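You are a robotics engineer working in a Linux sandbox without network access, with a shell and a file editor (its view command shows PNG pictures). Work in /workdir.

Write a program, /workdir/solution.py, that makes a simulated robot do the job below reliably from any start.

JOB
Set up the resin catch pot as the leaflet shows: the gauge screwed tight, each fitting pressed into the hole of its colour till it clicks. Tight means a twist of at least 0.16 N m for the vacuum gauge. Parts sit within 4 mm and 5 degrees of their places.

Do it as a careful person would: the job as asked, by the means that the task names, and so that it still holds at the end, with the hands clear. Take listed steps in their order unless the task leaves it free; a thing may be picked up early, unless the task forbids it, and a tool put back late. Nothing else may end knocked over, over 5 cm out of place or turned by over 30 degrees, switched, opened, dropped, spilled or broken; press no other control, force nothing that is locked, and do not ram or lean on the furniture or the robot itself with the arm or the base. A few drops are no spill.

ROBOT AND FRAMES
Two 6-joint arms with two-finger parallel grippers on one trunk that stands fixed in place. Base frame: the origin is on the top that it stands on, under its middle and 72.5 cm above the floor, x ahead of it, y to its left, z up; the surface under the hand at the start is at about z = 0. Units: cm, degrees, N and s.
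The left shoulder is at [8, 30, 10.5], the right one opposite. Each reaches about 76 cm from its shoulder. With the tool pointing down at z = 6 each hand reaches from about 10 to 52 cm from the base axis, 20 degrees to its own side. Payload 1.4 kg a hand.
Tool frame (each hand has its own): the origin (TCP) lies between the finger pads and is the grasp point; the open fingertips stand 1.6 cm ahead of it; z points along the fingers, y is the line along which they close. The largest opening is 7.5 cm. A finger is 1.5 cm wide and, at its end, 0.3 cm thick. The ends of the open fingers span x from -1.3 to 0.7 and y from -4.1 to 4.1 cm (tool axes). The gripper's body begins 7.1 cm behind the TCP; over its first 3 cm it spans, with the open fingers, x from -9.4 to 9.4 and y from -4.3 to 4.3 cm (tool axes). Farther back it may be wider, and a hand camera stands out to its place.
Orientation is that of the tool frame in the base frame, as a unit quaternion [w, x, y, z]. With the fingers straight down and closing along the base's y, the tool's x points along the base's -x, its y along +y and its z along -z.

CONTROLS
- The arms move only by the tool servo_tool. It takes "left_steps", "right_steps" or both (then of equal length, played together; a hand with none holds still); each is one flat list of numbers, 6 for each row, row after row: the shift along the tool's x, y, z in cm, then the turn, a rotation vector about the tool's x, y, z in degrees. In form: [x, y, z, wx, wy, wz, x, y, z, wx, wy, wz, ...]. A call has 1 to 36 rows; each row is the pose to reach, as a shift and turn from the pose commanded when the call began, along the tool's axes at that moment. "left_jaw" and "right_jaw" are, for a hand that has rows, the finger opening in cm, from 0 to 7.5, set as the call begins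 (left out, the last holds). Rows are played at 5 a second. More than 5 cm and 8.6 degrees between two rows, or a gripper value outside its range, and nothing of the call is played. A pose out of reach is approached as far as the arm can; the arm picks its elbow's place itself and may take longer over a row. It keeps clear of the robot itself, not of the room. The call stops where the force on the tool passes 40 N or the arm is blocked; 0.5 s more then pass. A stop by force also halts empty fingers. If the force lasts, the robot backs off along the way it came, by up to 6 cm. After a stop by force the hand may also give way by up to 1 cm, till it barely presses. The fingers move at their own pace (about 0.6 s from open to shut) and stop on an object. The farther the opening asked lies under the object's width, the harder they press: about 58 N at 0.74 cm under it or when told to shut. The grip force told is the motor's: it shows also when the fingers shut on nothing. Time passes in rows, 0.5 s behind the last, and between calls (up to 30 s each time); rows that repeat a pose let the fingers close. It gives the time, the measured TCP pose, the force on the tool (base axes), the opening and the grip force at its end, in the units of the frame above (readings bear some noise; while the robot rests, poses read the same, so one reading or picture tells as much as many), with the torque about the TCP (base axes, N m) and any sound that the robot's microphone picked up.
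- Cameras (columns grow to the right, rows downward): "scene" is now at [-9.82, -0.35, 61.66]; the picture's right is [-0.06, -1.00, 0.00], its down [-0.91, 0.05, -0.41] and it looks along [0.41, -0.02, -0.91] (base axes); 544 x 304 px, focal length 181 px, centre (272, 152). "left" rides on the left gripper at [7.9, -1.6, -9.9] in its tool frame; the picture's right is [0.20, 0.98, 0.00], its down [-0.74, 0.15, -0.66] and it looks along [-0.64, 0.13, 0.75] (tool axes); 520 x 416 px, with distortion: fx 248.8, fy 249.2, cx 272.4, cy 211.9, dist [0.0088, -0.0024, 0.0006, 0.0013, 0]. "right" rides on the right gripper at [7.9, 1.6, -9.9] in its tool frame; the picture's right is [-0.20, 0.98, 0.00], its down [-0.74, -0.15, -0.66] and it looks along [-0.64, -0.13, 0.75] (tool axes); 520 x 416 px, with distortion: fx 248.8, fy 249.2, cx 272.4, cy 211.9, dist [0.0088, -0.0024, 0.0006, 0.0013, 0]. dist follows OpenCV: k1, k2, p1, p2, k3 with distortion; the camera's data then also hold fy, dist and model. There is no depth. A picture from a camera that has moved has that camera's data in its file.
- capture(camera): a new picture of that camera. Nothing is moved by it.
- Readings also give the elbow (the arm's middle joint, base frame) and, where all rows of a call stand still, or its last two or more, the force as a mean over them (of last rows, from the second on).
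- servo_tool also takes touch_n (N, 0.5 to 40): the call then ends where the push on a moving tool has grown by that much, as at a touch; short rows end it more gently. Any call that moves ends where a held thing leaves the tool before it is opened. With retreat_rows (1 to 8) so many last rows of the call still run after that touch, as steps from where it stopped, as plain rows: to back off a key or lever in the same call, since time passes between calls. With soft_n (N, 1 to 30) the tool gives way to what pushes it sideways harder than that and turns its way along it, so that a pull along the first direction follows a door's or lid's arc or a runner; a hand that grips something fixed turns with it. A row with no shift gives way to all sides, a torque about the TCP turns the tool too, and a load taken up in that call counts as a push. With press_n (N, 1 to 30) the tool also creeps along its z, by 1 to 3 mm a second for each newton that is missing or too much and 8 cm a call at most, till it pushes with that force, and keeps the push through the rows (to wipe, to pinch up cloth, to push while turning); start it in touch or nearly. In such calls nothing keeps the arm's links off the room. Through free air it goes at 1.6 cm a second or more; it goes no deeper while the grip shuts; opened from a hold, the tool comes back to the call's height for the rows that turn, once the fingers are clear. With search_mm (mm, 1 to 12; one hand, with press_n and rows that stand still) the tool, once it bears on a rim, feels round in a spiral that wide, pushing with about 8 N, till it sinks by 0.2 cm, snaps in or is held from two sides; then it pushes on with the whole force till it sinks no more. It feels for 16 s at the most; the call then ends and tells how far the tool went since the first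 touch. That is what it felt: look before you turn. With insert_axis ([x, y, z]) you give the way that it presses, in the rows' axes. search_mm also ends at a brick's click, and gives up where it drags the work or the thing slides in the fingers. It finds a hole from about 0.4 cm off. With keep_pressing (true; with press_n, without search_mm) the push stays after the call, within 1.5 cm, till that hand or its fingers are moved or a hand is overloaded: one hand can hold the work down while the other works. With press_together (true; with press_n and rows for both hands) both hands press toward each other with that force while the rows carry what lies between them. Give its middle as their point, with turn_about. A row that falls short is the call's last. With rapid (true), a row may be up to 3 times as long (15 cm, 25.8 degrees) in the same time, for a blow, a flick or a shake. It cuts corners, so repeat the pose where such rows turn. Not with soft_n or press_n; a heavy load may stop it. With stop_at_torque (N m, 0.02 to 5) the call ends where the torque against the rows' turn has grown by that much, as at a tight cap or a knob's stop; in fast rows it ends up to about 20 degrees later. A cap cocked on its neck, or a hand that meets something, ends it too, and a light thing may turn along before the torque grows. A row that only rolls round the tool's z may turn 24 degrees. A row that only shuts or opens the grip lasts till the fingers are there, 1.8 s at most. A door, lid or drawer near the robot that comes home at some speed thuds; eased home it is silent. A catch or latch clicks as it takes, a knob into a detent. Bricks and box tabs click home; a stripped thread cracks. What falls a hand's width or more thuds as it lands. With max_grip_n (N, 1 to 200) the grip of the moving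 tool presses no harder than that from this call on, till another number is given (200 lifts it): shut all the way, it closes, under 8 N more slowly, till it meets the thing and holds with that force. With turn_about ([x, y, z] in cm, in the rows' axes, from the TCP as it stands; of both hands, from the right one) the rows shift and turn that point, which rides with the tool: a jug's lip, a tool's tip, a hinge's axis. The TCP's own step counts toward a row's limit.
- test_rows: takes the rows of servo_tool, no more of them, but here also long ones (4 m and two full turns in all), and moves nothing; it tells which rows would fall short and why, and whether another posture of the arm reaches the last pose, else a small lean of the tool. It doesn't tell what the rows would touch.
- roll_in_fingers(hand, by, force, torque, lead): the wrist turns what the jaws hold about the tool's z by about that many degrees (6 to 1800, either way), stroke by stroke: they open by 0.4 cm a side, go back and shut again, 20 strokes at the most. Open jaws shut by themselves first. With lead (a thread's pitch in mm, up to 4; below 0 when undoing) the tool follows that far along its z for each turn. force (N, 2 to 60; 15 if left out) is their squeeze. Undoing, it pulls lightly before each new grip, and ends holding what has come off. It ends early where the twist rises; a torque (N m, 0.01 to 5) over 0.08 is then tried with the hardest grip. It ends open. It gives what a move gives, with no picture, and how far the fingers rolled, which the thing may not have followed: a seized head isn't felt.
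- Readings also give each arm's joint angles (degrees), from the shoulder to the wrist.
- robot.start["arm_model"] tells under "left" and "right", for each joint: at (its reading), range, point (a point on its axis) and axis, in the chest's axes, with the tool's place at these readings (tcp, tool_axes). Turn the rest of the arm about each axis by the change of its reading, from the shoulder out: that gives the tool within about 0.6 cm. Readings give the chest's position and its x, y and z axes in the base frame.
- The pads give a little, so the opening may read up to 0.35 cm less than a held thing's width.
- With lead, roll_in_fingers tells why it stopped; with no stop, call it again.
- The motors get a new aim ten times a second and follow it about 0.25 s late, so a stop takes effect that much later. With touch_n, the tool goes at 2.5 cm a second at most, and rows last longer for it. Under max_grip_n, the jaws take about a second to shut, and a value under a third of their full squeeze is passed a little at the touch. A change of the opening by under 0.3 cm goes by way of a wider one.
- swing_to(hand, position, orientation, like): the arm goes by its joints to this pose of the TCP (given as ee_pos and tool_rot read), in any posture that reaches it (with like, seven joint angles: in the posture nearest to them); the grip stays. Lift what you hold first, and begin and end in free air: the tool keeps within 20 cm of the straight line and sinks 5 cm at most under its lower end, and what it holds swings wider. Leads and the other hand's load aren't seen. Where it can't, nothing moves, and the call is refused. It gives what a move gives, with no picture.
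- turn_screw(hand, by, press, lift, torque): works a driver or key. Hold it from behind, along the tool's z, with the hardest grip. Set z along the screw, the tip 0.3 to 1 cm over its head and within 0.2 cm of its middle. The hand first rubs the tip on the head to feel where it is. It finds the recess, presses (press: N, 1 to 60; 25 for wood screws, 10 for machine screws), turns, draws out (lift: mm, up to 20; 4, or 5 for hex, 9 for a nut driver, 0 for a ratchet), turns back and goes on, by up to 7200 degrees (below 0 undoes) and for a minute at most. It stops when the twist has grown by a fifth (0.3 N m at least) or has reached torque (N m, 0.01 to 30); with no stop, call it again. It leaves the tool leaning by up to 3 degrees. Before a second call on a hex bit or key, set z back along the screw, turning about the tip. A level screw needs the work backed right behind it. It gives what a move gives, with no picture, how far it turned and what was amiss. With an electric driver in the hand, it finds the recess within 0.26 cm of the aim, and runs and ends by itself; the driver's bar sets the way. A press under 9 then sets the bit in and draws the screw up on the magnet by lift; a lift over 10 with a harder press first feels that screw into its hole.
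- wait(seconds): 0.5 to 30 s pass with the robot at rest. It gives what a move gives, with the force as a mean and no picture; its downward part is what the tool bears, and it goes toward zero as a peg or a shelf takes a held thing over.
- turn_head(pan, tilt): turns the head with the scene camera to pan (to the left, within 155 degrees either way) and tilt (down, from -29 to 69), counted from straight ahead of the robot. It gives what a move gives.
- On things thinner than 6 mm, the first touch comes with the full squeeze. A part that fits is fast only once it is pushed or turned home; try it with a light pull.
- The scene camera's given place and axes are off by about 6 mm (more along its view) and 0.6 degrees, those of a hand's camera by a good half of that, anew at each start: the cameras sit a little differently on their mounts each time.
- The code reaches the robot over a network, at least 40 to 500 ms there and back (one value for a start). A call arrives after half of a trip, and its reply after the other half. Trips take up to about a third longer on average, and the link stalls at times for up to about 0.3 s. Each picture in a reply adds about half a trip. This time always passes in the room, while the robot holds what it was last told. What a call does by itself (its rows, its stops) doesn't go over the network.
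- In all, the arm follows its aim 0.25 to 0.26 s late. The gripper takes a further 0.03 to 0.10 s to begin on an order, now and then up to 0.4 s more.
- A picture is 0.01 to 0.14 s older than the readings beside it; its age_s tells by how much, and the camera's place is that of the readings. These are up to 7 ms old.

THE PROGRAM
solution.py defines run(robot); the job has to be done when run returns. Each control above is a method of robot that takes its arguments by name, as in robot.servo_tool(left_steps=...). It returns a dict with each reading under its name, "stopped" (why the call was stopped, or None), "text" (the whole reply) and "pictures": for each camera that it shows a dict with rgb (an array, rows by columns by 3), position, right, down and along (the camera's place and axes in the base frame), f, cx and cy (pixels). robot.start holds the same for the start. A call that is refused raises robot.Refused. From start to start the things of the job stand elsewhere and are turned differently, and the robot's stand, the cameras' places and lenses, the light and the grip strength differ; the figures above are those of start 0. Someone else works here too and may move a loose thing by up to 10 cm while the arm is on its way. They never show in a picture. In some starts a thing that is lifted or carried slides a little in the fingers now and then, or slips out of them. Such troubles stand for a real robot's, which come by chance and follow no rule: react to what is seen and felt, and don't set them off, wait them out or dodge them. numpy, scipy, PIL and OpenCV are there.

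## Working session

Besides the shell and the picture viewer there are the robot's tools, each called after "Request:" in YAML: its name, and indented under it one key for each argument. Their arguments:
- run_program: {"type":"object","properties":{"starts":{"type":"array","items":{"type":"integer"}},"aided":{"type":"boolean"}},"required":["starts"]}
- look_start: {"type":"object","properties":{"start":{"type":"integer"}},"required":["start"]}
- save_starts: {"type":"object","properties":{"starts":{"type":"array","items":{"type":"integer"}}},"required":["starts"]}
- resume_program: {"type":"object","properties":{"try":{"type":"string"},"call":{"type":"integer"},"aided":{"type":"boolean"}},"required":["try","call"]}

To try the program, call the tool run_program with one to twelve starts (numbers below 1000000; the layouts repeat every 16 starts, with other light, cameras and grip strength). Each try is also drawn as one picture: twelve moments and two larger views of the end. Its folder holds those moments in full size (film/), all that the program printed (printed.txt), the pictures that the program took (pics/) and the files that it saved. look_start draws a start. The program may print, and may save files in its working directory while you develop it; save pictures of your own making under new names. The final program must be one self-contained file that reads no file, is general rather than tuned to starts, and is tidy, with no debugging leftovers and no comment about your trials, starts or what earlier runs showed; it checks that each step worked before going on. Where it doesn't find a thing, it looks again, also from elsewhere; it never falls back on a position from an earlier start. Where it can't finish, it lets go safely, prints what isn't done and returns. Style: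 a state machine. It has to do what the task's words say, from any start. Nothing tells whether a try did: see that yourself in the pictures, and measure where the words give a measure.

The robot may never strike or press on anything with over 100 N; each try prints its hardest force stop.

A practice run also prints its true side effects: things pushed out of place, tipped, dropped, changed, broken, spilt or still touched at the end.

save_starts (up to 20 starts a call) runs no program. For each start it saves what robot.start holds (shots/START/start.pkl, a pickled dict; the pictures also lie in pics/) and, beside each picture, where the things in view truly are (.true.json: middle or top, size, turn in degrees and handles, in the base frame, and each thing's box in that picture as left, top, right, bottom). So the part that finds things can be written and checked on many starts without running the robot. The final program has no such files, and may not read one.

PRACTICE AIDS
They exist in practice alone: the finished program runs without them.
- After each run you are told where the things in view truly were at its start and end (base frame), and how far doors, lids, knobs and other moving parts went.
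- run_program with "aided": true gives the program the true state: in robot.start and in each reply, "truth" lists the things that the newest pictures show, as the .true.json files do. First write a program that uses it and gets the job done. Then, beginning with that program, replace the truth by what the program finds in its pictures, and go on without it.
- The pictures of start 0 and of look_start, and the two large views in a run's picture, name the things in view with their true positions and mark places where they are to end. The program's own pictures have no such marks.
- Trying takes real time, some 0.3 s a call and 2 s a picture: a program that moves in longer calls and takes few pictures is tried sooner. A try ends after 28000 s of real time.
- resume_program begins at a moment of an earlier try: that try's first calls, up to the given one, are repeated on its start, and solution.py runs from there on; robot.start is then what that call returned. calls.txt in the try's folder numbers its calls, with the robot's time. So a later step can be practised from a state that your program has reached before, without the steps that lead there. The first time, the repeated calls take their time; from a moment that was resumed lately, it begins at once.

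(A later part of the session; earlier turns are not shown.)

```bash
cd /workdir && cat src/00_head.py src/10_kin.py src/20_arm.py
```

```text
"""Sets up the resin catch pot: liner cup, rim seal, lid, vacuum gauge, three fittings.

Lengths are in cm, angles in degrees, forces in N, all in the robot's base frame.
"""
import itertools
from dataclasses import dataclass, field
from functools import cached_property

import cv2
import numpy as np
from scipy import ndimage, sparse
from scipy.sparse.csgraph import connected_components
from scipy.spatial import KDTree
from scipy.spatial.transform import Rotation


class Setback(Exception):
    """A step did not work and may be tried again."""


# ---------------------------------------------------------------- geometry

UP = np.array([0.0, 0.0, 1.0])
FINGERS_DOWN = np.diag([-1.0, 1.0, -1.0])
norm = np.linalg.norm


def unit(v):
    return v / np.maximum(norm(v, axis=-1, keepdims=True), 1e-9)


def about_axis(index, angle):
    """Rotation matrices about a coordinate axis."""
    c, s = np.cos(np.radians(angle)), np.sin(np.radians(angle))
    i, j = (index + 1) % 3, (index + 2) % 3
    m = np.zeros(np.shape(angle) + (3, 3))
    m[..., index, index] = 1
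    m[..., i, i] = m[..., j, j] = c
    m[..., i, j], m[..., j, i] = -s, s
    return m


def rot_x(angle):
    return about_axis(0, angle)


def rot_y(angle):
    return about_axis(1, angle)


def rot_z(angle):
    return about_axis(2, angle)


def rotation(vector):
    return Rotation.from_rotvec(vector, degrees=True).as_matrix()


def turn_of(matrix):
    return Rotation.from_matrix(matrix).as_rotvec(degrees=True)


def angle_between(a, b):
    return np.degrees(np.arccos(np.clip(unit(a) @ unit(b), -1, 1)))


def aligning(a, b):
    """The smallest rotation that takes direction a to direction b."""
    return rotation(unit(np.cross(a, b)) * angle_between(a, b))


def across(axis):
    """Two unit vectors square to an axis and to each other."""
    first = unit(np.cross(axis, np.eye(3)[np.argmin(np.abs(axis))]))
    return first, np.cross(axis, first)


def heading(v):
    return np.degrees(np.arctan2(v[..., 1], v[..., 0]))


def level(angle):
    """The horizontal unit vector of a heading."""
    return rot_z(angle)[..., 0]


def wrapped(angle):
    return (angle + 180) % 360 - 180


def skew(v):
    return np.cross(np.eye(3), v[..., None, :])


def attitude(yaw, pitch, roll=0.0):
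    """Tool axes with the fingers leaning by pitch from straight down toward the heading yaw."""
    return rot_z(yaw) @ rot_y(-pitch) @ FINGERS_DOWN @ rot_z(roll)


@dataclass
class Pose:
    """A place p and axes R; both may also be stacks."""
    p: np.ndarray
    R: np.ndarray

    def __getitem__(self, index):
        return Pose(self.p[index], self.R[index])

    def at(self, local):
        return self.p + self.R @ np.asarray(local, float)

    def local(self, points):
        return (points - self.p) @ self.R

    def shifted(self, shift):
        return Pose(self.p + shift, self.R)

    def turned(self, matrix, centre):
        return Pose(centre + (self.p - centre) @ matrix.T, matrix @ self.R)

    def toward(self, other, shares):
        """The poses at these shares of the straight way to another."""
        shares = np.asarray(shares)[:, None]
        return Pose(self.p + shares * (other.p - self.p), rotation(shares * turn_of(other.R @ self.R.T)) @ self.R)

    def gap(self, other):
        """Distance and angle to another pose."""
        return norm(other.p - self.p), norm(turn_of(other.R @ self.R.T))
# ---------------------------------------------------------------- kinematics

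SIDE = {"left": 1, "right": -1}
LOWEST = np.array([-148.0, -88, -88, -178, -88, -118])
HIGHEST = np.array([148.0, 118, 85, -2, 88, 118])
JOINT_AXES = (2, 1, 1, 1, 0, 2)
LINKS = np.array([[2, 0, 0], [0, 0, 26.4], [24.5, 0, 6], [0, 0, -7.4], [0, 0, 0], [-4.4, 0, -16.63]])
LINK_WEIGHTS = np.array([0, 14.7, 9.8, 4.6, 3.9, 8.8])


def arm_base(side):
    return np.array([6.0, 30.0 * SIDE[side], 10.5])


def chain(side, q):
    """Tool pose, joint places and joint axes for joint angles q (or a stack of them)."""
    p, R = np.broadcast_to(arm_base(side), q.shape[:-1] + (3,)), np.eye(3)
    places, axes = [], []
    for joint, index in enumerate(JOINT_AXES):
        R = R @ about_axis(index, q[..., joint])
        places.append(p)
        axes.append(R[..., index])
        p = p + R @ LINKS[joint]
    return Pose(p, R @ FINGERS_DOWN), np.stack(places, -2), np.stack(axes, -2)


def forward(side, q):
    return chain(side, q)[0]


def inverse(side, pose):
    """Joint angles for a tool pose (or a stack of them); NaN where it is out of reach."""
    wrist = pose.at(LINKS[5]) - arm_base(side)
    swivel = heading(wrist)
    m = rot_z(-swivel) @ pose.R @ FINGERS_DOWN
    pitch = np.arctan2(m[..., 0, 2], m[..., 2, 2])
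    lean = -np.arcsin(np.clip(m[..., 1, 2], -1, 1))
    roll = np.arctan2(m[..., 1, 0], m[..., 1, 1])
    out = norm(wrist[..., :2], axis=-1) - LINKS[0, 0] - LINKS[3, 2] * np.sin(pitch)
    high = wrist[..., 2] - LINKS[3, 2] * np.cos(pitch)
    upper, fore = norm(LINKS[1]), norm(LINKS[2])
    cosine = (out ** 2 + high ** 2 - upper ** 2 - fore ** 2) / (2 * upper * fore)
    bend = np.arccos(np.where((np.abs(cosine) < 0.985) & (norm(wrist[..., :2], axis=-1) > 9), cosine, np.nan))
    shoulder = np.arctan2(out, high) - np.arctan2(fore * np.sin(bend), upper + fore * np.cos(bend))
    elbow = bend - np.arctan2(LINKS[2, 0], LINKS[2, 2])
    return np.degrees(np.stack([np.radians(swivel), shoulder, elbow, pitch - shoulder - elbow, lean, roll], -1))


def joint_room(q):
    """How far the joints are from their nearest limit; very negative where there is no solution."""
    return np.nan_to_num(np.minimum(q - LOWEST, HIGHEST - q), nan=-99).min(-1)


def jacobian(side, q, point):
    """Shift (cm) of a point of the hand and turn (degrees) of the hand for a degree of each joint."""
    _, places, axes = chain(side, q)
    return np.vstack([np.radians(np.cross(axes, point - places)).T, axes.T])


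def weight_torques(side, q):
    """The torque (N m) of the arm's own weight on each joint."""
    pose, places, axes = chain(side, q)
    ends = np.concatenate([places[..., 1:, :], (places[..., 5, :] + 14 * pose.R[..., 2])[..., None, :]], -2)
    weights = LINK_WEIGHTS[:, None]
    beyond = np.triu(np.ones((6, 6)))
    lever = beyond @ (weights * (places + ends) / 2) - beyond @ weights * places
    return (np.cross(lever, -UP) * axes).sum(-1) / 100


class ArmErrors:
    """How an arm and its camera truly lie against their readings.

    Rows of values: joint offsets, sag under weight, shift and turn of the arm's foot and of the camera's mount.
    """
    EXPECTED = np.array([[0.0] * 6, [0, 0.03, 0.08, 0.3, 0.45, 0], [0, 0, 0, 0, -0.5, 0], [0.0] * 6])
    SPREAD = np.array([[1.5] * 3 + [2.5] * 3, [0.01, 0.03, 0.05, 0.15, 0.2, 0.01],
                       [0.3, 0.3, 0.3, 1.0, 1.0, 0.01], [0.4] * 3 + [0.35] * 3])
    BACKLASH = np.array([0.17, 0.15, 0.15, 0.15, 0.14, 0.1])

    def __init__(self, side):
        self.side = side
        self.values = self.EXPECTED.copy()

    def joint_errors(self, q, drive, values):
        load = weight_torques(self.side, q)
        leaning = np.tanh(load / 0.15)
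        return values[0] + values[1] * load + self.BACKLASH * (leaning - (1 - np.abs(leaning)) * drive)

    def tool(self, q, drive, values=None):
        """The true tool pose at readings q; drive is the way that each joint last turned."""
        values = self.values if values is None else values
        pose = forward(self.side, q + self.joint_errors(q, drive, values))
        return pose.turned(rotation(values[2, 3:]), arm_base(self.side)).shifted(values[2, :3])

    def mount(self, told, values=None):
        slip = (self.values if values is None else values)[3]
        return Pose(told.p + slip[:3], rotation(slip[3:]) @ told.R)

    def readings_for(self, pose, drive=0.0):
        """What the joints read when the tool truly has this pose."""
        foot = self.values[2]
        true = inverse(self.side, pose.shifted(-foot[:3]).turned(rotation(-foot[3:]), arm_base(self.side)))
        return true - self.joint_errors(true - self.joint_errors(true, drive, self.values), drive, self.values)
# ---------------------------------------------------------------- moving an arm

STIFFNESS = np.radians([80.0, 80, 80, 10, 10, 10])      # N m for a degree that a joint trails its aim
FRICTION_LAG = np.array([0.45, 1.1, 0.85, 1.35, 0.85, 0.85])
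WIDE = 7.5


def between(stations, step):
    """Joint angles along straight legs through some stations, at most a step apart."""
    legs = [np.linspace(a, b, 2 + int(np.abs(b - a).max() / step))[1:] for a, b in zip(stations, stations[1:])]
    return np.vstack([stations[0]] + legs)


class Arm:
    """One arm, moved by true poses. Its aim leads each joint by as much as friction holds it back."""

    def __init__(self, robot, side, bench):
        self.robot, self.side, self.bench = robot, side, bench
        self.base = arm_base(side)
        self.mirror = np.where([1, 0, 0, 0, 1, 1], -SIDE[side], 1.0)      # takes over postures of the right arm
        self.errors = ArmErrors(side)
        self.drive = np.zeros(6)
        self.lag = np.stack([np.zeros(6), FRICTION_LAG], 1)
        self.lag_doubt = np.tile(np.diag([0.5, 0.1]), (6, 1, 1))
        self.sounds = ""
        self.load = None
        self.q = None
        self.read(robot.start)
        self.aim, self.aim_known = self.q.copy(), False
        tool, camera = forward(side, self.q), told_pose(robot.start["pictures"][side])
        self.told_mount = Pose(tool.local(camera.p), tool.R.T @ camera.R)

    def note(self, q):
        if self.q is not None:
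            q = np.where(np.isnan(q), self.q, q)
            self.drive = np.clip(self.drive + (q - self.q) / 0.2, -1, 1)
        self.q = q

    def read(self, reply):
        sign, angles = SIDE[self.side], reply[self.side + "_joint angles"]
        q = np.array([-sign * angles[0], angles[1], angles[3] - 90, angles[4] - 90,
                      sign * (angles[5] - 90), sign * angles[6]])
        place = forward(self.side, q).p
        self.note(q + np.linalg.pinv(jacobian(self.side, q, place)[:3]) @ (reply[self.side + "_ee_pos"] - place))
        self.width = reply[self.side + "_width"]
        self.squeeze = reply[self.side + "_finger_force"]
        self.force = np.array(reply[self.side + "_wrist_force"])
        self.torque = np.array(reply[self.side + "_wrist_torque"])
        self.sounds += "".join(line for line in reply["text"].lower().splitlines() if "sound" in line or "heard" in line)

    @property
    def pose(self):
        return self.errors.tool(self.q, self.drive)

    @property
    def mount(self):
        return self.errors.mount(self.told_mount)

    def look(self):
        """Takes a picture; the camera's place in it is also the freshest reading of the joints."""
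        picture = self.robot.capture(camera=self.side)["pictures"][self.side]
        camera = told_pose(picture)
        axes = camera.R @ self.told_mount.R.T
        self.note(inverse(self.side, Pose(camera.p - axes @ self.told_mount.p, axes)))
        return View(picture, self.bench, self)

    def fix_aim(self):
        """Gives the motors an absolute aim, from which later rows can be counted. Needs free air."""
        aim = np.clip(self.aim, LOWEST + 2, HIGHEST - 2)
        pose = forward(self.side, aim)
        self.read(self.robot.swing_to(hand=self.side, position=pose.p.tolist(),
                                      orientation=np.roll(Rotation.from_matrix(pose.R).as_quat(), 1).tolist()))
        self.aim, self.aim_known = aim, True
        self.lag_doubt[:, 0, 0] += 0.5

    def play(self, aims, jaw=None, **options):
        """Plays a list of joint aims as rows of servo_tool."""
        rows = [self.aim]
        for aim in np.clip(aims, LOWEST, HIGHEST):
            far, turn = forward(self.side, rows[-1]).gap(forward(self.side, aim))
            rows += list(np.linspace(rows[-1], aim, 2 + int(max(far / 4.6, turn / 8.0)))[1:])
        for first in range(1, len(rows), 36):
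            batch = np.array(rows[first:first + 36])
            start, poses = forward(self.side, self.aim), forward(self.side, batch)
            steps = np.hstack([start.local(poses.p), turn_of(start.R.T @ poses.R)])
            arguments = {self.side + "_steps": steps.ravel().tolist(), **options}
            if jaw is not None:
                arguments[self.side + "_jaw"] = float(np.clip(jaw, 0, WIDE))
            reply = self.robot.servo_tool(**arguments)
            self.read(reply)
            self.aim = batch[-1]
            if reply["stopped"]:
                self.aim, self.aim_known = self.q + self.lag[:, 0], False
                raise Setback(f"the {self.side} arm was stopped: {reply['stopped']}")

    def lead(self, direction):
        return self.lag[:, 0] + self.lag[:, 1] * direction

    def learn_lag(self, travel, direction):
        """A Kalman step for each joint's lag: its middle, and half the width of its friction band."""
        self.lag_doubt[:, 0, 0] += 0.002 + (np.abs(travel).max() / 70) ** 2
        self.lag_doubt[:, 1, 1] += 0.0005 + (np.abs(travel).max() / 400) ** 2
        for joint in np.flatnonzero((direction != 0) & (np.abs(travel) > 0.25)):
            row, doubt = np.array([1.0, direction[joint]]), self.lag_doubt[joint]
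            gain = doubt @ row / (row @ doubt @ row + 0.02)
            self.lag[joint] += gain * (self.aim[joint] - self.q[joint] - row @ self.lag[joint])
            self.lag_doubt[joint] = doubt - np.outer(gain, row @ doubt)
        self.lag[:, 1] = np.clip(self.lag[:, 1], 0.3 * FRICTION_LAG, 2.5 * FRICTION_LAG)

    def follow(self, path, free=True, **options):
        """Takes the joints along a list of readings; free says that the hand touches nothing."""
        start, before, aims = self.q, self.q, []
        pull = np.clip((self.aim - self.q - self.lag[:, 0]) / self.lag[:, 1], -1, 1)
        run = np.zeros(6)
        for q in path:
            pull = np.clip(pull + (q - before) / 0.08, -1, 1)
            run = np.where(run * (q - before) < 0, 0, run) + q - before
            aims.append(q + self.lead(pull))
            before = q
        self.play(aims + aims[-1:], **options)
        direction = np.sign(run) * (np.abs(run) > 0.6)
        self.drive = np.where(direction != 0, direction, self.drive)
        if free:
            travel = self.q - start
            self.learn_lag(travel, np.where(np.abs(path[-1] - start) < 0.6, np.sign(travel), direction))

    def path_to(self, goal, speed):
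        """Readings along the straight way to a pose, at about speed cm a row and easing in and out."""
        start = self.pose
        far, turn = start.gap(goal)
        count = 1 + int(1.3 * max(far / speed, turn / (2.3 * speed)))
        even = np.arange(1, count + 1) / count
        path = self.errors.readings_for(start.toward(goal, even - 0.08 * np.sin(2 * np.pi * even)), self.drive)
        if np.isnan(path).any():
            raise Setback(f"the {self.side} arm cannot reach that far")
        last_step = path[-1] - (path[-3] if count > 2 else self.q)
        path[-1] = self.errors.readings_for(goal, np.clip(self.drive + last_step / 0.2, -1, 1))
        return path

    def move(self, goal, speed=3.0, free=True, **options):
        self.follow(self.path_to(goal, speed), free, **options)

    def sweep(self, *stations, **options):
        """Goes briskly through a list of joint readings, all joints evenly."""
        dense = between([self.q, *stations], 1.0)
        poses = forward(self.side, dense)
        turns = norm(turn_of(poses.R[1:] @ poses.R[:-1].transpose(0, 2, 1)), axis=1)
        effort = np.r_[0, np.cumsum(np.maximum(norm(np.diff(poses.p, axis=0), axis=1) / 4.0, turns / 7.2))]
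        count = 3 + int(effort[-1])
        pace = np.cumsum(np.minimum(np.minimum(np.arange(count), np.arange(count)[::-1]) + 1, 3))
        self.follow(np.column_stack([np.interp(pace / pace[-1] * effort[-1], effort, joint) for joint in dense.T]), **options)

    def settle(self, goal, point=(0, 0, 0), within=0.1, tries=6):
        """Nudges the joints till a point of the tool frame is where it would be in the goal pose."""
        for _ in range(tries):
            pose = self.pose
            miss = np.r_[goal.at(point) - pose.at(point), turn_of(goal.R @ pose.R.T)]
            log("settle", miss, self.aim - self.q)  #DBG
            if norm(miss[:3]) < within and norm(miss[3:]) < max(0.8, 6 * within):
                return
            weights = np.array([1, 1, 1, 0.1, 0.1, 0.1])
            slope = weights[:, None] * jacobian(self.side, self.q, pose.at(point))
            used = np.ones(6, bool)
            for least in (0.06, 0.12, 0.16):
                step = np.linalg.solve((slope * used).T @ (slope * used) + 0.002 * np.eye(6), (slope * used).T @ (weights * miss))
                used = np.abs(step) >= min(least, np.abs(step).max())
            step = used * np.sign(step) * np.maximum(np.abs(step), 0.16)
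            self.follow(self.q + np.outer([0.5, 1.0], step))

    def set_jaw(self, width, grip=200.0):
        self.play([self.aim] * (7 if grip < 200 else 3), jaw=width, max_grip_n=grip)
```

```bash
cd /workdir && cat src/30_view.py
```

```text
# ---------------------------------------------------------------- pictures and self-calibration

AREA = ((1.0, 77.0), (-54.0, 48.0))      # where on the table things are looked for: x and y


def told_pose(picture):
    axes = np.column_stack([picture["right"], picture["down"], picture["along"]])
    return Pose(np.array(picture["position"], float), Rotation.from_matrix(axes).as_matrix())


class View:
    """A picture with its camera's pose."""

    def __init__(self, picture, bench, arm=None):
        self.bench = bench
        self.rgb = np.ascontiguousarray(picture["rgb"], np.uint8)
        self.size = np.array(self.rgb.shape[1::-1])
        self.focal = np.array([picture["f"], picture.get("fy", picture["f"])])
        self.centre = np.array([picture["cx"], picture["cy"]]) - 0.5
        self.dist = np.array(picture.get("dist", np.zeros(5)), float)
        self.pose = told_pose(picture)
        self.side = arm.side if arm else None
        if arm:
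            self.q, self.drive, self.width = arm.q, arm.drive, arm.width
            self.place(arm)

    def place(self, arm):
        self.tool, mount = arm.errors.tool(self.q, self.drive), arm.mount
        self.pose = Pose(self.tool.at(mount.p), self.tool.R @ mount.R)

    def bent(self, flat):
        """What the lens adds to ideal image coordinates."""
        k1, k2, p1, p2, k3 = self.dist
        x, y = flat[..., 0], flat[..., 1]
        r2 = np.minimum(x * x + y * y, 3.0)
        radial = r2 * (k1 + r2 * (k2 + r2 * k3))
        return np.stack([x * radial + 2 * p1 * x * y + p2 * (r2 + 2 * x * x),
                         y * radial + 2 * p2 * x * y + p1 * (r2 + 2 * y * y)], -1)

    def project(self, points):
        local = self.pose.local(points)
        flat = np.clip(local[..., :2] / np.maximum(local[..., 2:], 1e-3), -8, 8)
        return (flat + self.bent(flat)) * self.focal + self.centre

    def flat(self, pixels):
        seen = (np.asarray(pixels, float) - self.centre) / self.focal
        return seen - self.bent(seen - self.bent(seen))

    def rays(self, pixels):
        flat = self.flat(pixels)
        return unit(np.concatenate([flat, np.ones_like(flat[..., :1])], -1)) @ self.pose.R.T

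    def on_level(self, pixels, height):
        """Where the rays of these pixels meet a horizontal plane."""
        rays = self.rays(pixels)
        return self.pose.p + rays * (height - self.pose.p[2]) / np.minimum(rays[..., 2:], -1e-3)

    def scale(self, point):
        """Pixels to the centimetre at a point."""
        return self.focal[0] / norm(point - self.pose.p, axis=-1)

    @cached_property
    def tints(self):
        return tint_masks(self.rgb * self.bench.balance[self.side])

    @cached_property
    def cues(self):
        return colour_cues(self.rgb)

    def hides(self, points, name):
        """Which points of a thing lie behind the camera's own gripper or behind something else."""
        far = norm(points - self.pose.p, axis=1, keepdims=True)
        rays = ((points - self.pose.p) / far)[:, None]
        before = points[:, None] - rays * np.minimum(np.arange(0.2, 15, 0.3), far)[..., None]
        hidden = ((self.bench.from_things(before, [name], 0.5) < 0.05) | (self.bench.from_fixtures(before) < -0.3)).any(1)
        if self.side:
            steps = np.arange(6.5, 20, 0.3)
            inside = in_gripper(self.tool.local(self.pose.p + rays * steps[:, None]), self.width, 0.12)
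            hidden |= (inside & (steps < far + 0.3)).any(1)
        return hidden

    def frames(self, pixels, margin=2):
        return ((pixels >= margin) & (pixels <= self.size - 1 - margin)).all(-1)


def table_grid(step, height=0.0):
    """Points of the work area at a height, rows along x and columns along y."""
    x, y = np.meshgrid(np.arange(*AREA[0], step), np.arange(*AREA[1], step), indexing="ij")
    return np.stack([x, y, np.full_like(x, height)], -1)


def sample(image, pixels):
    """Values of an image at a two-dimensional array of pixels."""
    return cv2.remap(image, pixels.astype(np.float32), None, cv2.INTER_LINEAR, borderMode=cv2.BORDER_REPLICATE)


def features(view, table):
    """SIFT features off the dark gripper, as ideal image coordinates and descriptors.

    The faint pattern of the table is searched in a bird's-eye view, where it looks alike from all sides.
    """
    grey = cv2.cvtColor(view.rgb, cv2.COLOR_RGB2GRAY)
    dark = cv2.morphologyEx((grey < 0.45 * np.median(grey)).astype(np.uint8), cv2.MORPH_OPEN, np.ones((7, 7)))
    mask = 1 - cv2.dilate(dark, np.ones((13, 13)))
    if table:
        grid = table_grid(0.16)
        source = view.project(grid)
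        mask = sample(mask, source) * view.frames(source, 8) * (norm(grid - view.pose.p, axis=-1) < 2.6 * view.pose.p[2])
        shade = np.log(sample(cv2.GaussianBlur(grey.astype(np.float32), (0, 0), 0.7), source) + 10)
        grey = (128 + 127 * np.tanh(8 * (shade - cv2.GaussianBlur(shade, (0, 0), 10)))).astype(np.uint8)
    sift = cv2.SIFT_create(1500, contrastThreshold=0.008, enable_precise_upscale=True)
    points = sift.detect(grey, mask)
    if table:
        points = list({point.pt: cv2.KeyPoint(*point.pt, point.size, 0) for point in points}.values())
    points, words = sift.compute(grey, points)
    if len(points) < 2:
        return np.zeros((2, 2)), np.zeros((2, 128), np.float32)
    pixels = np.array([point.pt for point in points])
    return view.flat(sample(source, pixels[None])[0] if table else pixels), np.sqrt(words / (words.sum(1, keepdims=True) + 1))


def matches(flat_a, words_a, flat_b, words_b, table):
    """Index pairs of features that two pictures share."""
    likeness = words_a @ words_b.T
    a, b = np.arange(len(words_a)), likeness.argmax(1)
    best, mutual = likeness[a, b], likeness[a, b] >= likeness.max(0)[b]
    likeness[a, b] = 0
    distinct = 1 - best < (0.7 if table else 0.56) * (1 - likeness.max(1))
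    good = mutual & distinct & (norm(flat_a - flat_b[b], axis=1) > 0.012)
    a, b = a[good], b[good]
    least = 8 if table else 16
    if len(a) >= least:
        _, agree = (cv2.findHomography(flat_a[a], flat_b[b], cv2.RANSAC, 0.005) if table else
                    cv2.findEssentialMat(flat_a[a], flat_b[b], np.eye(3), cv2.USAC_MAGSAC, 0.999, 0.004))
        if agree is not None and agree.sum() >= least:
            return np.column_stack([a, b])[agree[:, 0] > 0]
    return np.zeros((0, 2), int)


def block_rows(blocks, columns, count):
    """A sparse matrix with one block in each block row."""
    shape = (blocks.shape[0] * blocks.shape[1], count * blocks.shape[2])
    return sparse.bsr_matrix((blocks, columns, np.arange(len(blocks) + 1)), shape=shape).tocsr()


class Calibration:
    """Bundle adjustment of the survey pictures, tied to the arms' kinematics and to the table top."""
    PIXEL = 0.0016                                      # spread of a feature, in focal lengths
    HAND_SPREAD = np.array([0.06] * 3 + [0.12] * 3)
    HEAD_SPREAD = np.array([1.0] * 3 + [0.8] * 3)

    def __init__(self, views, arms):
        self.views, self.arms = views, arms
        cameras, flats, kinds, pairs = [], [], [], []
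        for table in (False, True):
            found = [features(view, table) for view in views]
            first = len(kinds) + np.cumsum([0] + [len(flat) for flat, _ in found])
            pairs += [matches(*found[a], *found[b], table) + first[[a, b]]
                      for a, b in itertools.combinations(range(len(views)), 2)]
            cameras.append(np.repeat(np.arange(len(views)), np.diff(first)))
            flats += [flat for flat, _ in found]
            kinds += [table] * len(cameras[-1])
        pairs = np.vstack(pairs)
        graph = sparse.coo_matrix((np.ones(len(pairs)), pairs.T), shape=(len(kinds),) * 2)
        self.track = connected_components(graph, directed=False)[1]
        self.camera, self.flat = np.concatenate(cameras), np.vstack(flats)
        self.points = np.zeros((self.track.max() + 1, 3))
        self.on_table = np.bincount(self.track, kinds) > 0
        self.keep(np.ones(len(self.track), bool), 2)
        self.told = Pose(np.array([view.pose.p for view in views]), np.array([view.pose.R for view in views]))
        self.poses = self.told
        self.values = np.array([arm.errors.values for arm in arms])

    def keep(self, good, least):
        good = good & (np.bincount(self.track[good], minlength=len(self.points))[self.track] >= least)
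        kept, self.track = np.unique(self.track[good], return_inverse=True)
        self.camera, self.flat = self.camera[good], self.flat[good]
        self.points, self.on_table = self.points[kept], self.on_table[kept]

    def summed(self, terms):
        total = np.zeros((len(self.points),) + terms.shape[1:])
        np.add.at(total, self.track, terms)
        return total

    def triangulate(self):
        poses = self.poses[self.camera]
        rays = unit(np.einsum("nij,nj->ni", poses.R, np.column_stack([self.flat, np.ones(len(self.flat))])))
        sideways = np.eye(3) - 0.998 * rays[:, :, None] * rays[:, None]
        self.points = np.linalg.solve(self.summed(sideways), self.summed(sideways @ (poses.p + 40 * rays)[..., None]))[..., 0]

    def pose_misfit(self, values):
        """How far each camera pose is from where the kinematics put it."""
        p, R = self.told.p.copy(), self.told.R.copy()
        for arm, own_values in zip(self.arms, values):
            own = [index for index, view in enumerate(self.views) if view.side == arm.side]
            tool = arm.errors.tool(np.array([self.views[index].q for index in own]),
                                   np.array([self.views[index].drive for index in own]), own_values)
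            mount = arm.errors.mount(arm.told_mount, own_values)
            p[own], R[own] = tool.at(mount.p), tool.R @ mount.R
        spread = np.array([self.HAND_SPREAD if view.side else self.HEAD_SPREAD for view in self.views])
        return (np.hstack([self.poses.p - p, turn_of(self.poses.R @ R.transpose(0, 2, 1))]) / spread).ravel()

    def step(self, tolerance):
        """One Gauss-Newton step; gives each feature's miss in spreads."""
        poses, count = self.poses[self.camera], len(self.points)
        offset, into = self.points[self.track] - poses.p, poses.R.transpose(0, 2, 1)
        local = np.einsum("nij,nj->ni", into, offset)
        depth = np.maximum(local[:, 2:], 1.0)
        miss = (local[:, :2] / depth - self.flat) / self.PIXEL
        weight = 1 / np.sqrt(1 + (miss ** 2).sum(1, keepdims=True) / tolerance ** 2)
        lens = np.concatenate([np.tile(np.eye(2), (len(depth), 1, 1)), -(local[:, :2] / depth)[..., None]], 2)
        slope = (weight / depth / self.PIXEL)[..., None] * lens @ into
        by_pose = block_rows(np.concatenate([-slope, np.radians(slope @ skew(offset))], 2), self.camera, len(self.views))
        by_point = block_rows(slope, self.track, count)
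        residual = (weight * miss).ravel()
        firmness = self.summed(slope.transpose(0, 2, 1) @ slope) + 0.005 * np.eye(3)
        self.point_spread = np.sqrt(np.trace(np.linalg.inv(firmness), axis1=1, axis2=2))
        z = self.points[:, 2]
        table_pull = self.on_table / ((0.06 * tolerance) ** 2 + z ** 2)
        firmness[:, 2, 2] += table_pull
        point_pull = by_point.T @ residual + np.outer(table_pull * z, UP).ravel()
        give = block_rows(np.linalg.inv(firmness), np.arange(count), count)
        coupling = by_pose.T @ by_point

        misfit = self.pose_misfit(self.values)
        nudges = 0.01 * np.eye(self.values.size).reshape((-1,) + self.values.shape)
        spread = np.ravel([self.HAND_SPREAD if view.side else self.HEAD_SPREAD for view in self.views])
        tie = np.column_stack([np.diag(1 / spread)] + [(self.pose_misfit(self.values + n) - misfit) / 0.01 for n in nudges])
        prior = np.tile(ArmErrors.SPREAD.ravel() ** -2, len(self.arms))
        matrix = tie.T @ tie + np.diag(np.r_[np.zeros(len(spread)), prior])
        matrix[:len(spread), :len(spread)] += (by_pose.T @ by_pose - coupling @ give @ coupling.T).toarray()
        pull = tie.T @ misfit + np.r_[by_pose.T @ residual - coupling @ (give @ point_pull),
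                                      prior * (self.values - ArmErrors.EXPECTED).ravel()]
        pose_step, value_step = np.split(-np.linalg.solve(matrix, pull), [len(spread)])
        point_step = -(give @ (point_pull + coupling.T @ pose_step)).reshape(-1, 3)
        pose_step = pose_step.reshape(-1, 6)
        self.poses = Pose(self.poses.p + pose_step[:, :3], rotation(pose_step[:, 3:]) @ self.poses.R)
        self.points = self.points + point_step / np.maximum(1, norm(point_step, axis=1, keepdims=True) / 8)
        self.values = self.values + value_step.reshape(self.values.shape)
        self.dbg = (int(self.on_table.sum()), np.percentile(z[self.on_table], [10, 50, 90]), misfit.reshape(-1, 6).std(0), int(np.bincount(self.camera, minlength=len(self.views)).min()), len(miss))  #DBG
        return norm(miss, axis=1)

    def solve(self):
        """Corrects the arms and the views; gives the points of the room that were seen well."""
        for tolerance in (30, 8, 3):
            self.triangulate()
            for _ in range(6):
                miss = self.step(tolerance)
        self.keep(miss < 5, 2)
        for _ in range(8):
            miss = self.step(1.2)
        self.keep(miss < 2.5, 3)
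        self.step(1.2)
        for arm, values in zip(self.arms, self.values):
            arm.errors.values = values
        for index, view in enumerate(self.views):
            view.pose = self.poses[index]
        log("calibration", self.dbg, "\n", self.values.reshape(2, -1))  #DBG
        return self.points[self.point_spread < 0.5]
```

```bash
cd /workdir && cat src/40_shapes.py
```

```text
# ---------------------------------------------------------------- the things and how they look

RED, BLUE, YELLOW, DARK, ANY = range(5)      # colour cues; ANY stands for an edge of any kind


def colour_cues(rgb):
    """Pictures that rise by about one where a thing of that kind stands before the bench, then log colours."""
    rgb = cv2.GaussianBlur(rgb.astype(np.float32), (0, 0), 0.7)
    red, green, blue = np.moveaxis(rgb, -1, 0)
    mean = rgb.mean(-1) + 12
    return [(red - np.maximum(green, blue)) / mean, (blue - (red + green) / 2) / mean * 1.5,
            (np.minimum(red, green) - blue) / mean, -blue / np.percentile(blue, 70),
            2 * np.log(rgb + 20)]


FINGER_Z = np.array([-6.7, -5.0, -4.0, -3.0, -1.0, 0.0, 1.0, 1.6])
FINGER_BACK = np.array([-9.4, -9.4, -6.7, -5.0, -2.9, -1.8, -0.8, -0.2])
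FINGER_THICK = np.array([2.4, 2.2, 1.85, 1.5, 0.95, 0.55, 0.35, 0.25])
FINGER_FRONT = 0.7


def in_gripper(points, width, margin):
    """Which points of the tool frame lie within a margin of the fingers or their rails."""
    x, y, z = points[..., 0], np.abs(points[..., 1]) - width / 2, points[..., 2]
    finger = ((z < FINGER_Z[-1] + margin) & (x > np.interp(z, FINGER_Z, FINGER_BACK) - 1.4 * margin)
              & (y > -margin) & (y < np.interp(z, FINGER_Z, FINGER_THICK) + margin))
    rails = (z < -5.4 + margin) & (y < max(2.4, 4.5 - width / 2) + margin)
    return (finger | rails) & (x < FINGER_FRONT + margin) & (x > FINGER_BACK[0] - margin) & (z > -12)


class Shape:
    """A round thing: its profile of (radius, height) corners and the edges by which it is seen.

    core is the height of its bulk; outline names the cue of its silhouette; a circle is
    (radius, centre, cue, sign), the sign being positive where the cue is higher inside the circle.
    """
    CELL = 0.025

    def __init__(self, profile, core, outline, circles=()):
        self.profile, self.core, self.outline, self.circles = np.array(profile, float), core * UP, outline, circles
        self.radius, self.height = self.profile.max(0)
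        self.middle = self.height / 2 * UP
        corners = np.where(self.profile[:, :1] > 0, self.profile, self.profile - [1, 0]) + [0, 1]
        solid = np.zeros((int((self.height + 2) / self.CELL), int((self.radius + 1) / self.CELL)), np.uint8)
        cv2.fillPoly(solid, [np.round(corners / self.CELL).astype(np.int32)], 1)
        self.field = (ndimage.distance_transform_edt(1 - solid) - ndimage.distance_transform_edt(solid)) * self.CELL

    def distance(self, local):
        """Signed distance of points of its own frame from its surface."""
        place = np.stack([local[..., 2] + 1, norm(local[..., :2], axis=-1)], -1) / self.CELL
        inside = np.clip(place, 0, np.array(self.field.shape) - 1)
        cell = np.round(inside).astype(int)
        return self.field[cell[..., 0], cell[..., 1]] + norm(place - inside, axis=-1) * self.CELL

    def rest(self, spot, tilt=0.0, yaw=0.0):
        """Its pose when it rests with its core over a spot, its axis leaning by tilt toward the heading yaw."""
        axes = rot_z(yaw) @ rot_y(tilt)
        return Pose(spot - axes @ self.core * [1, 1, 0] - (self.profile @ axes[2, ::2]).min() * UP, axes)

    def blocks(self, points, rays):
        """Which rays, from points of its own frame, run into it."""
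        reach = np.hypot(2 * self.radius, self.height)
        steps = np.r_[0.1, 0.2, np.arange(0.35, reach, max(0.15, reach / 60))]
        return (self.distance(points[:, None] + rays[:, None] * steps[:, None]) < -0.055).any(1)

    def silhouette(self, eye):
        """Points, tangents and outward normals of its outline, seen from a place in its own frame."""
        sides = np.roll(self.profile, -1, 0) - self.profile
        normals = unit(sides[:, ::-1] * [1, -1])
        found = []
        for corner, side, normal, before in zip(self.profile, sides, normals, np.roll(normals, 1, 0)):
            if corner[0] > 0:
                out, bisector = spokes(corner[0]), unit(normal + before)
                found.append((corner[0] * out + corner[1] * UP, np.cross(UP, out), bisector[0] * out + bisector[1] * UP))
            cosine = (normal @ corner - normal[1] * eye[2]) / (normal[0] * norm(eye[:2]) + 1e-9)
            if normal[0] > 0.5 and abs(cosine) < 1:
                count = int(norm(side) / (0.16 * np.sqrt(self.radius))) + 1
                along = corner + np.outer((np.arange(count) + 0.5) / count, side)
                for out in level(heading(eye) + np.degrees(np.arccos(cosine)) * np.array([-1, 1])):
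                    plane = np.array([out, UP])
                    found.append((along @ plane, np.tile(unit(side) @ plane, (count, 1)), np.tile(normal @ plane, (count, 1))))
        points, tangents, outward = (np.vstack(part) for part in zip(*found))
        rays = unit(eye - points)
        edge = ~self.blocks(points, rays) & ~self.blocks(points, -rays)
        return points[edge], tangents[edge], outward[edge]

    def edges(self, view, pose):
        """What a view should show of it: points (own frame), picture directions in which the cue falls, cues."""
        eye = pose.local(view.pose.p)
        points, tangents, outward = self.silhouette(eye)
        found = [(points, tangents, outward, np.full(len(points), self.outline))]
        for radius, centre, cue, sign in self.circles:
            out = spokes(radius)
            out = out[~self.blocks(centre + radius * out, unit(eye - centre - radius * out))]
            found.append((centre + radius * out, np.cross(UP, out), sign * out, np.full(len(out), cue)))
        points, tangents, outward, cues = (np.concatenate(part) for part in zip(*found))
        world = pose.p + points @ pose.R.T
        pixels = view.project(world)
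        normals = unit(view.project(world + 0.02 * tangents @ pose.R.T) - pixels)[:, ::-1] * [1, -1]
        normals *= np.sign((normals * (view.project(world + 0.02 * outward @ pose.R.T) - pixels)).sum(1, keepdims=True))
        seen = view.frames(pixels, 3) & ~view.hides(world, NAMES[self])
        return points[seen], normals[seen], cues[seen]


def spokes(radius):
    return level(np.linspace(0, 360, int(40 * np.sqrt(radius)), endpoint=False))


POT, CUP, SEAL, LID = "catch pot", "liner cup", "rim seal", "pot lid"
GAUGE, VALVE, RED_TAIL, BLUE_TAIL = "vacuum gauge", "bleed valve", "red hose tail", "blue hose tail"
POT_FLOOR, POT_RIM = 0.65, 8.45
LID_FACE, BOSS_TOP = 1.75, 3.25
HOLES = {VALVE: 4.8 * level(0.0), RED_TAIL: 4.8 * level(100.0), BLUE_TAIL: 4.8 * level(-100.0)}
HOLE_CUES = {VALVE: YELLOW, RED_TAIL: RED, BLUE_TAIL: BLUE}
TAIL_PROFILE = [(0, 0), (0.4, 0), (0.48, 0.1), (0.48, 0.95), (1.0, 0.95), (1.0, 2.2), (0.5, 2.25), (0.52, 3.9), (0.42, 4.5), (0, 4.5)]
SHAPES = {
    POT: Shape([(0, 0), (7.5, 0), (7.5, 0.6), (6.5, 0.6), (6.5, POT_RIM), (6.2, POT_RIM), (6.2, POT_FLOOR),
                (2.85, POT_FLOOR), (2.85, 1.8), (2.43, 1.8), (2.43, POT_FLOOR), (0, POT_FLOOR)], 0.0, ANY,
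               [(6.2, POT_RIM * UP, ANY, 1), (6.5, POT_RIM * UP, ANY, 1), (2.43, 1.8 * UP, ANY, 1),
                (2.43, POT_FLOOR * UP, ANY, 1), (6.2, POT_FLOOR * UP, ANY, 1)]),
    CUP: Shape([(0, 0), (2.2, 0), (2.74, 6.35), (2.83, 6.35), (2.83, 6.55), (2.7, 6.6), (0, 6.6)], 3.8, ANY,
               [(2.7, 6.6 * UP, ANY, 1)]),
    SEAL: Shape([(6.7, 0), (7.12, 0), (7.12, 1.35), (5.98, 1.35), (5.98, 0.8), (6.7, 0.8)], 0.0, RED),
    LID: Shape([(0, 0), (5.7, 0), (5.7, 0.7), (7.37, 0.7), (7.37, LID_FACE), (1.3, LID_FACE), (1.3, BOSS_TOP), (0, BOSS_TOP)], 0.0, ANY,
               [(radius, HOLES[name] + LID_FACE * UP, cue, sign)
                for name, cue in HOLE_CUES.items() for radius, sign in ((1.45, 1), (0.78, -1))]
               + [(1.3, BOSS_TOP * UP, DARK, 1), (1.3, LID_FACE * UP, DARK, 1), (0.62, BOSS_TOP * UP, ANY, 1)]),
    GAUGE: Shape([(0, 0), (0.5, 0), (0.6, 0.1), (0.6, 1.3), (0.87, 1.3), (0.87, 2.87), (2.19, 2.87), (2.19, 4.72), (1.95, 4.8), (0, 4.8)],
                 3.8, DARK, [(1.95, 4.8 * UP, DARK, -1)]),
    VALVE: Shape([(0, 0), (0.4, 0), (0.48, 0.1), (0.48, 1.0), (0.77, 1.0), (0.77, 2.15), (1.11, 2.15), (1.11, 3.5), (0, 3.5)],
                 2.5, YELLOW),
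    RED_TAIL: Shape(TAIL_PROFILE, 1.7, RED),
    BLUE_TAIL: Shape(TAIL_PROFILE, 1.7, BLUE),
}
NAMES = {shape: name for name, shape in SHAPES.items()}


# ---------------------------------------------------------------- fitting a thing's pose to pictures

def nearest_edges(view, pixels, normals, cues, reach):
    """For each pixel the offset, along its normal, of the best edge within reach, and that edge's strength."""
    offsets = np.arange(-reach - 1, reach + 1.1, 0.5)
    line = pixels[:, None] + normals[:, None] * offsets[:, None]
    strength = np.zeros((len(pixels), len(offsets) - 2))
    for cue in np.unique(cues):
        values = sample(view.cues[cue], line[cues == cue])
        fall = values[:, :-2] - values[:, 2:]
        strength[cues == cue] = norm(fall, axis=2) if cue == ANY else np.maximum(fall, 0)
    before, middle, after, offsets = strength[:, :-2], strength[:, 1:-1], strength[:, 2:], offsets[2:-2]
    peaks = middle * (middle >= before) * (middle > after)
    best = np.arange(len(pixels)), (peaks / (peaks + 0.25) * np.exp(-0.6 * (offsets / reach) ** 2)).argmax(1)
    fine = 0.25 * (after - before)[best] / np.maximum((2 * middle - before - after)[best], 1e-6)
    return offsets[best[1]] + np.clip(fine, -0.25, 0.25), peaks[best]


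def firmness(shift, turn, axes=np.eye(3)):
    """The weight of a prior pose that is good to these spreads (cm, degrees) along some axes."""
    matrix = np.zeros((6, 6))
    matrix[:3, :3] = axes @ np.diag(np.broadcast_to(shift, 3) ** -2.0) @ axes.T
    matrix[3:, 3:] = axes @ np.diag(np.broadcast_to(turn, 3) ** -2.0) @ axes.T
    return matrix


def resting(name, pose, shift=2.0):
    """The weight of a prior pose for a thing that can only slide and turn on its support."""
    can_turn = name == LID or abs(pose.R[2, 2]) < 0.9
    return firmness((shift, shift, 0.08), (0.3, 0.3, 25 if can_turn else 0.01))


def fit_pose(shape, views, prior, weight, reach=0.6, start=None):
    """Moves a thing till its edges lie on those of the views; gives the pose and, by view, the share of edges found.

    The first view is the reference: the others may be off by a small shift. Blur may swell or shrink
    the outline in each. The share is NaN where the thing is not in sight.
    """
    pose, slips, shares = start or prior, np.zeros((len(views), 3)), np.full(len(views), np.nan)
    for stage, part in enumerate((1.0, 1.0, 0.6, 0.4, 0.25, 0.15, 0.0, 0.0)):
        if stage % 3 == 0:
            edges = [shape.edges(view, pose) for view in views]
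        size = 6 + 3 * len(views)
        matrix, pull = np.zeros((size, size)), np.zeros(size)
        matrix[:6, :6], pull[:6] = weight, weight @ np.r_[prior.p - pose.p, turn_of(prior.R @ pose.R.T)]
        for index, (view, (points, normals, cues)) in enumerate(zip(views, edges)):
            scale, own = view.scale(pose.at(shape.middle)), slice(6 + 3 * index, 9 + 3 * index)
            matrix[own, own] = np.diag(np.array(2 * [0.4 + 0.07 * scale if index else 0.01] + [0.25]) ** -2)
            pull[own] = -matrix[own, own] @ slips[index]
            shares[index] = np.nan
            if len(points) < 16:
                continue
            levers = points @ pose.R.T
            pixels = view.project(pose.p + levers)
            by_shift = np.column_stack([(normals * (view.project(pose.p + levers + nudge) - pixels)).sum(1) / 0.01
                                        for nudge in 0.01 * np.eye(3)])
            slope = np.zeros((len(points), size))
            slope[:, :6] = np.hstack([by_shift, np.radians(np.cross(levers, by_shift))])
            slope[:, own] = np.column_stack([normals, cues != ANY])
            span = max(2.0, np.round(reach * part * scale))
            miss, strength = nearest_edges(view, pixels + (slope[:, own] @ slips[index])[:, None] * normals, normals, cues, span)
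            trust = min(1.0, scale / 12) * strength / (strength + 0.08) / (1 + (miss / (0.3 * span)) ** 2) / 0.6 ** 2
            matrix += slope.T @ (trust[:, None] * slope)
            pull += slope.T @ (trust * miss)
            shares[index] = np.mean(np.minimum(strength / 0.07, 1) ** 2 / (1 + (miss / (0.7 + 0.03 * scale)) ** 4))
        step = np.linalg.solve(matrix, pull)
        pose, slips = Pose(pose.p + step[:3], rotation(step[3:6]) @ pose.R), slips + step[6:].reshape(-1, 3)
    return pose, shares
```

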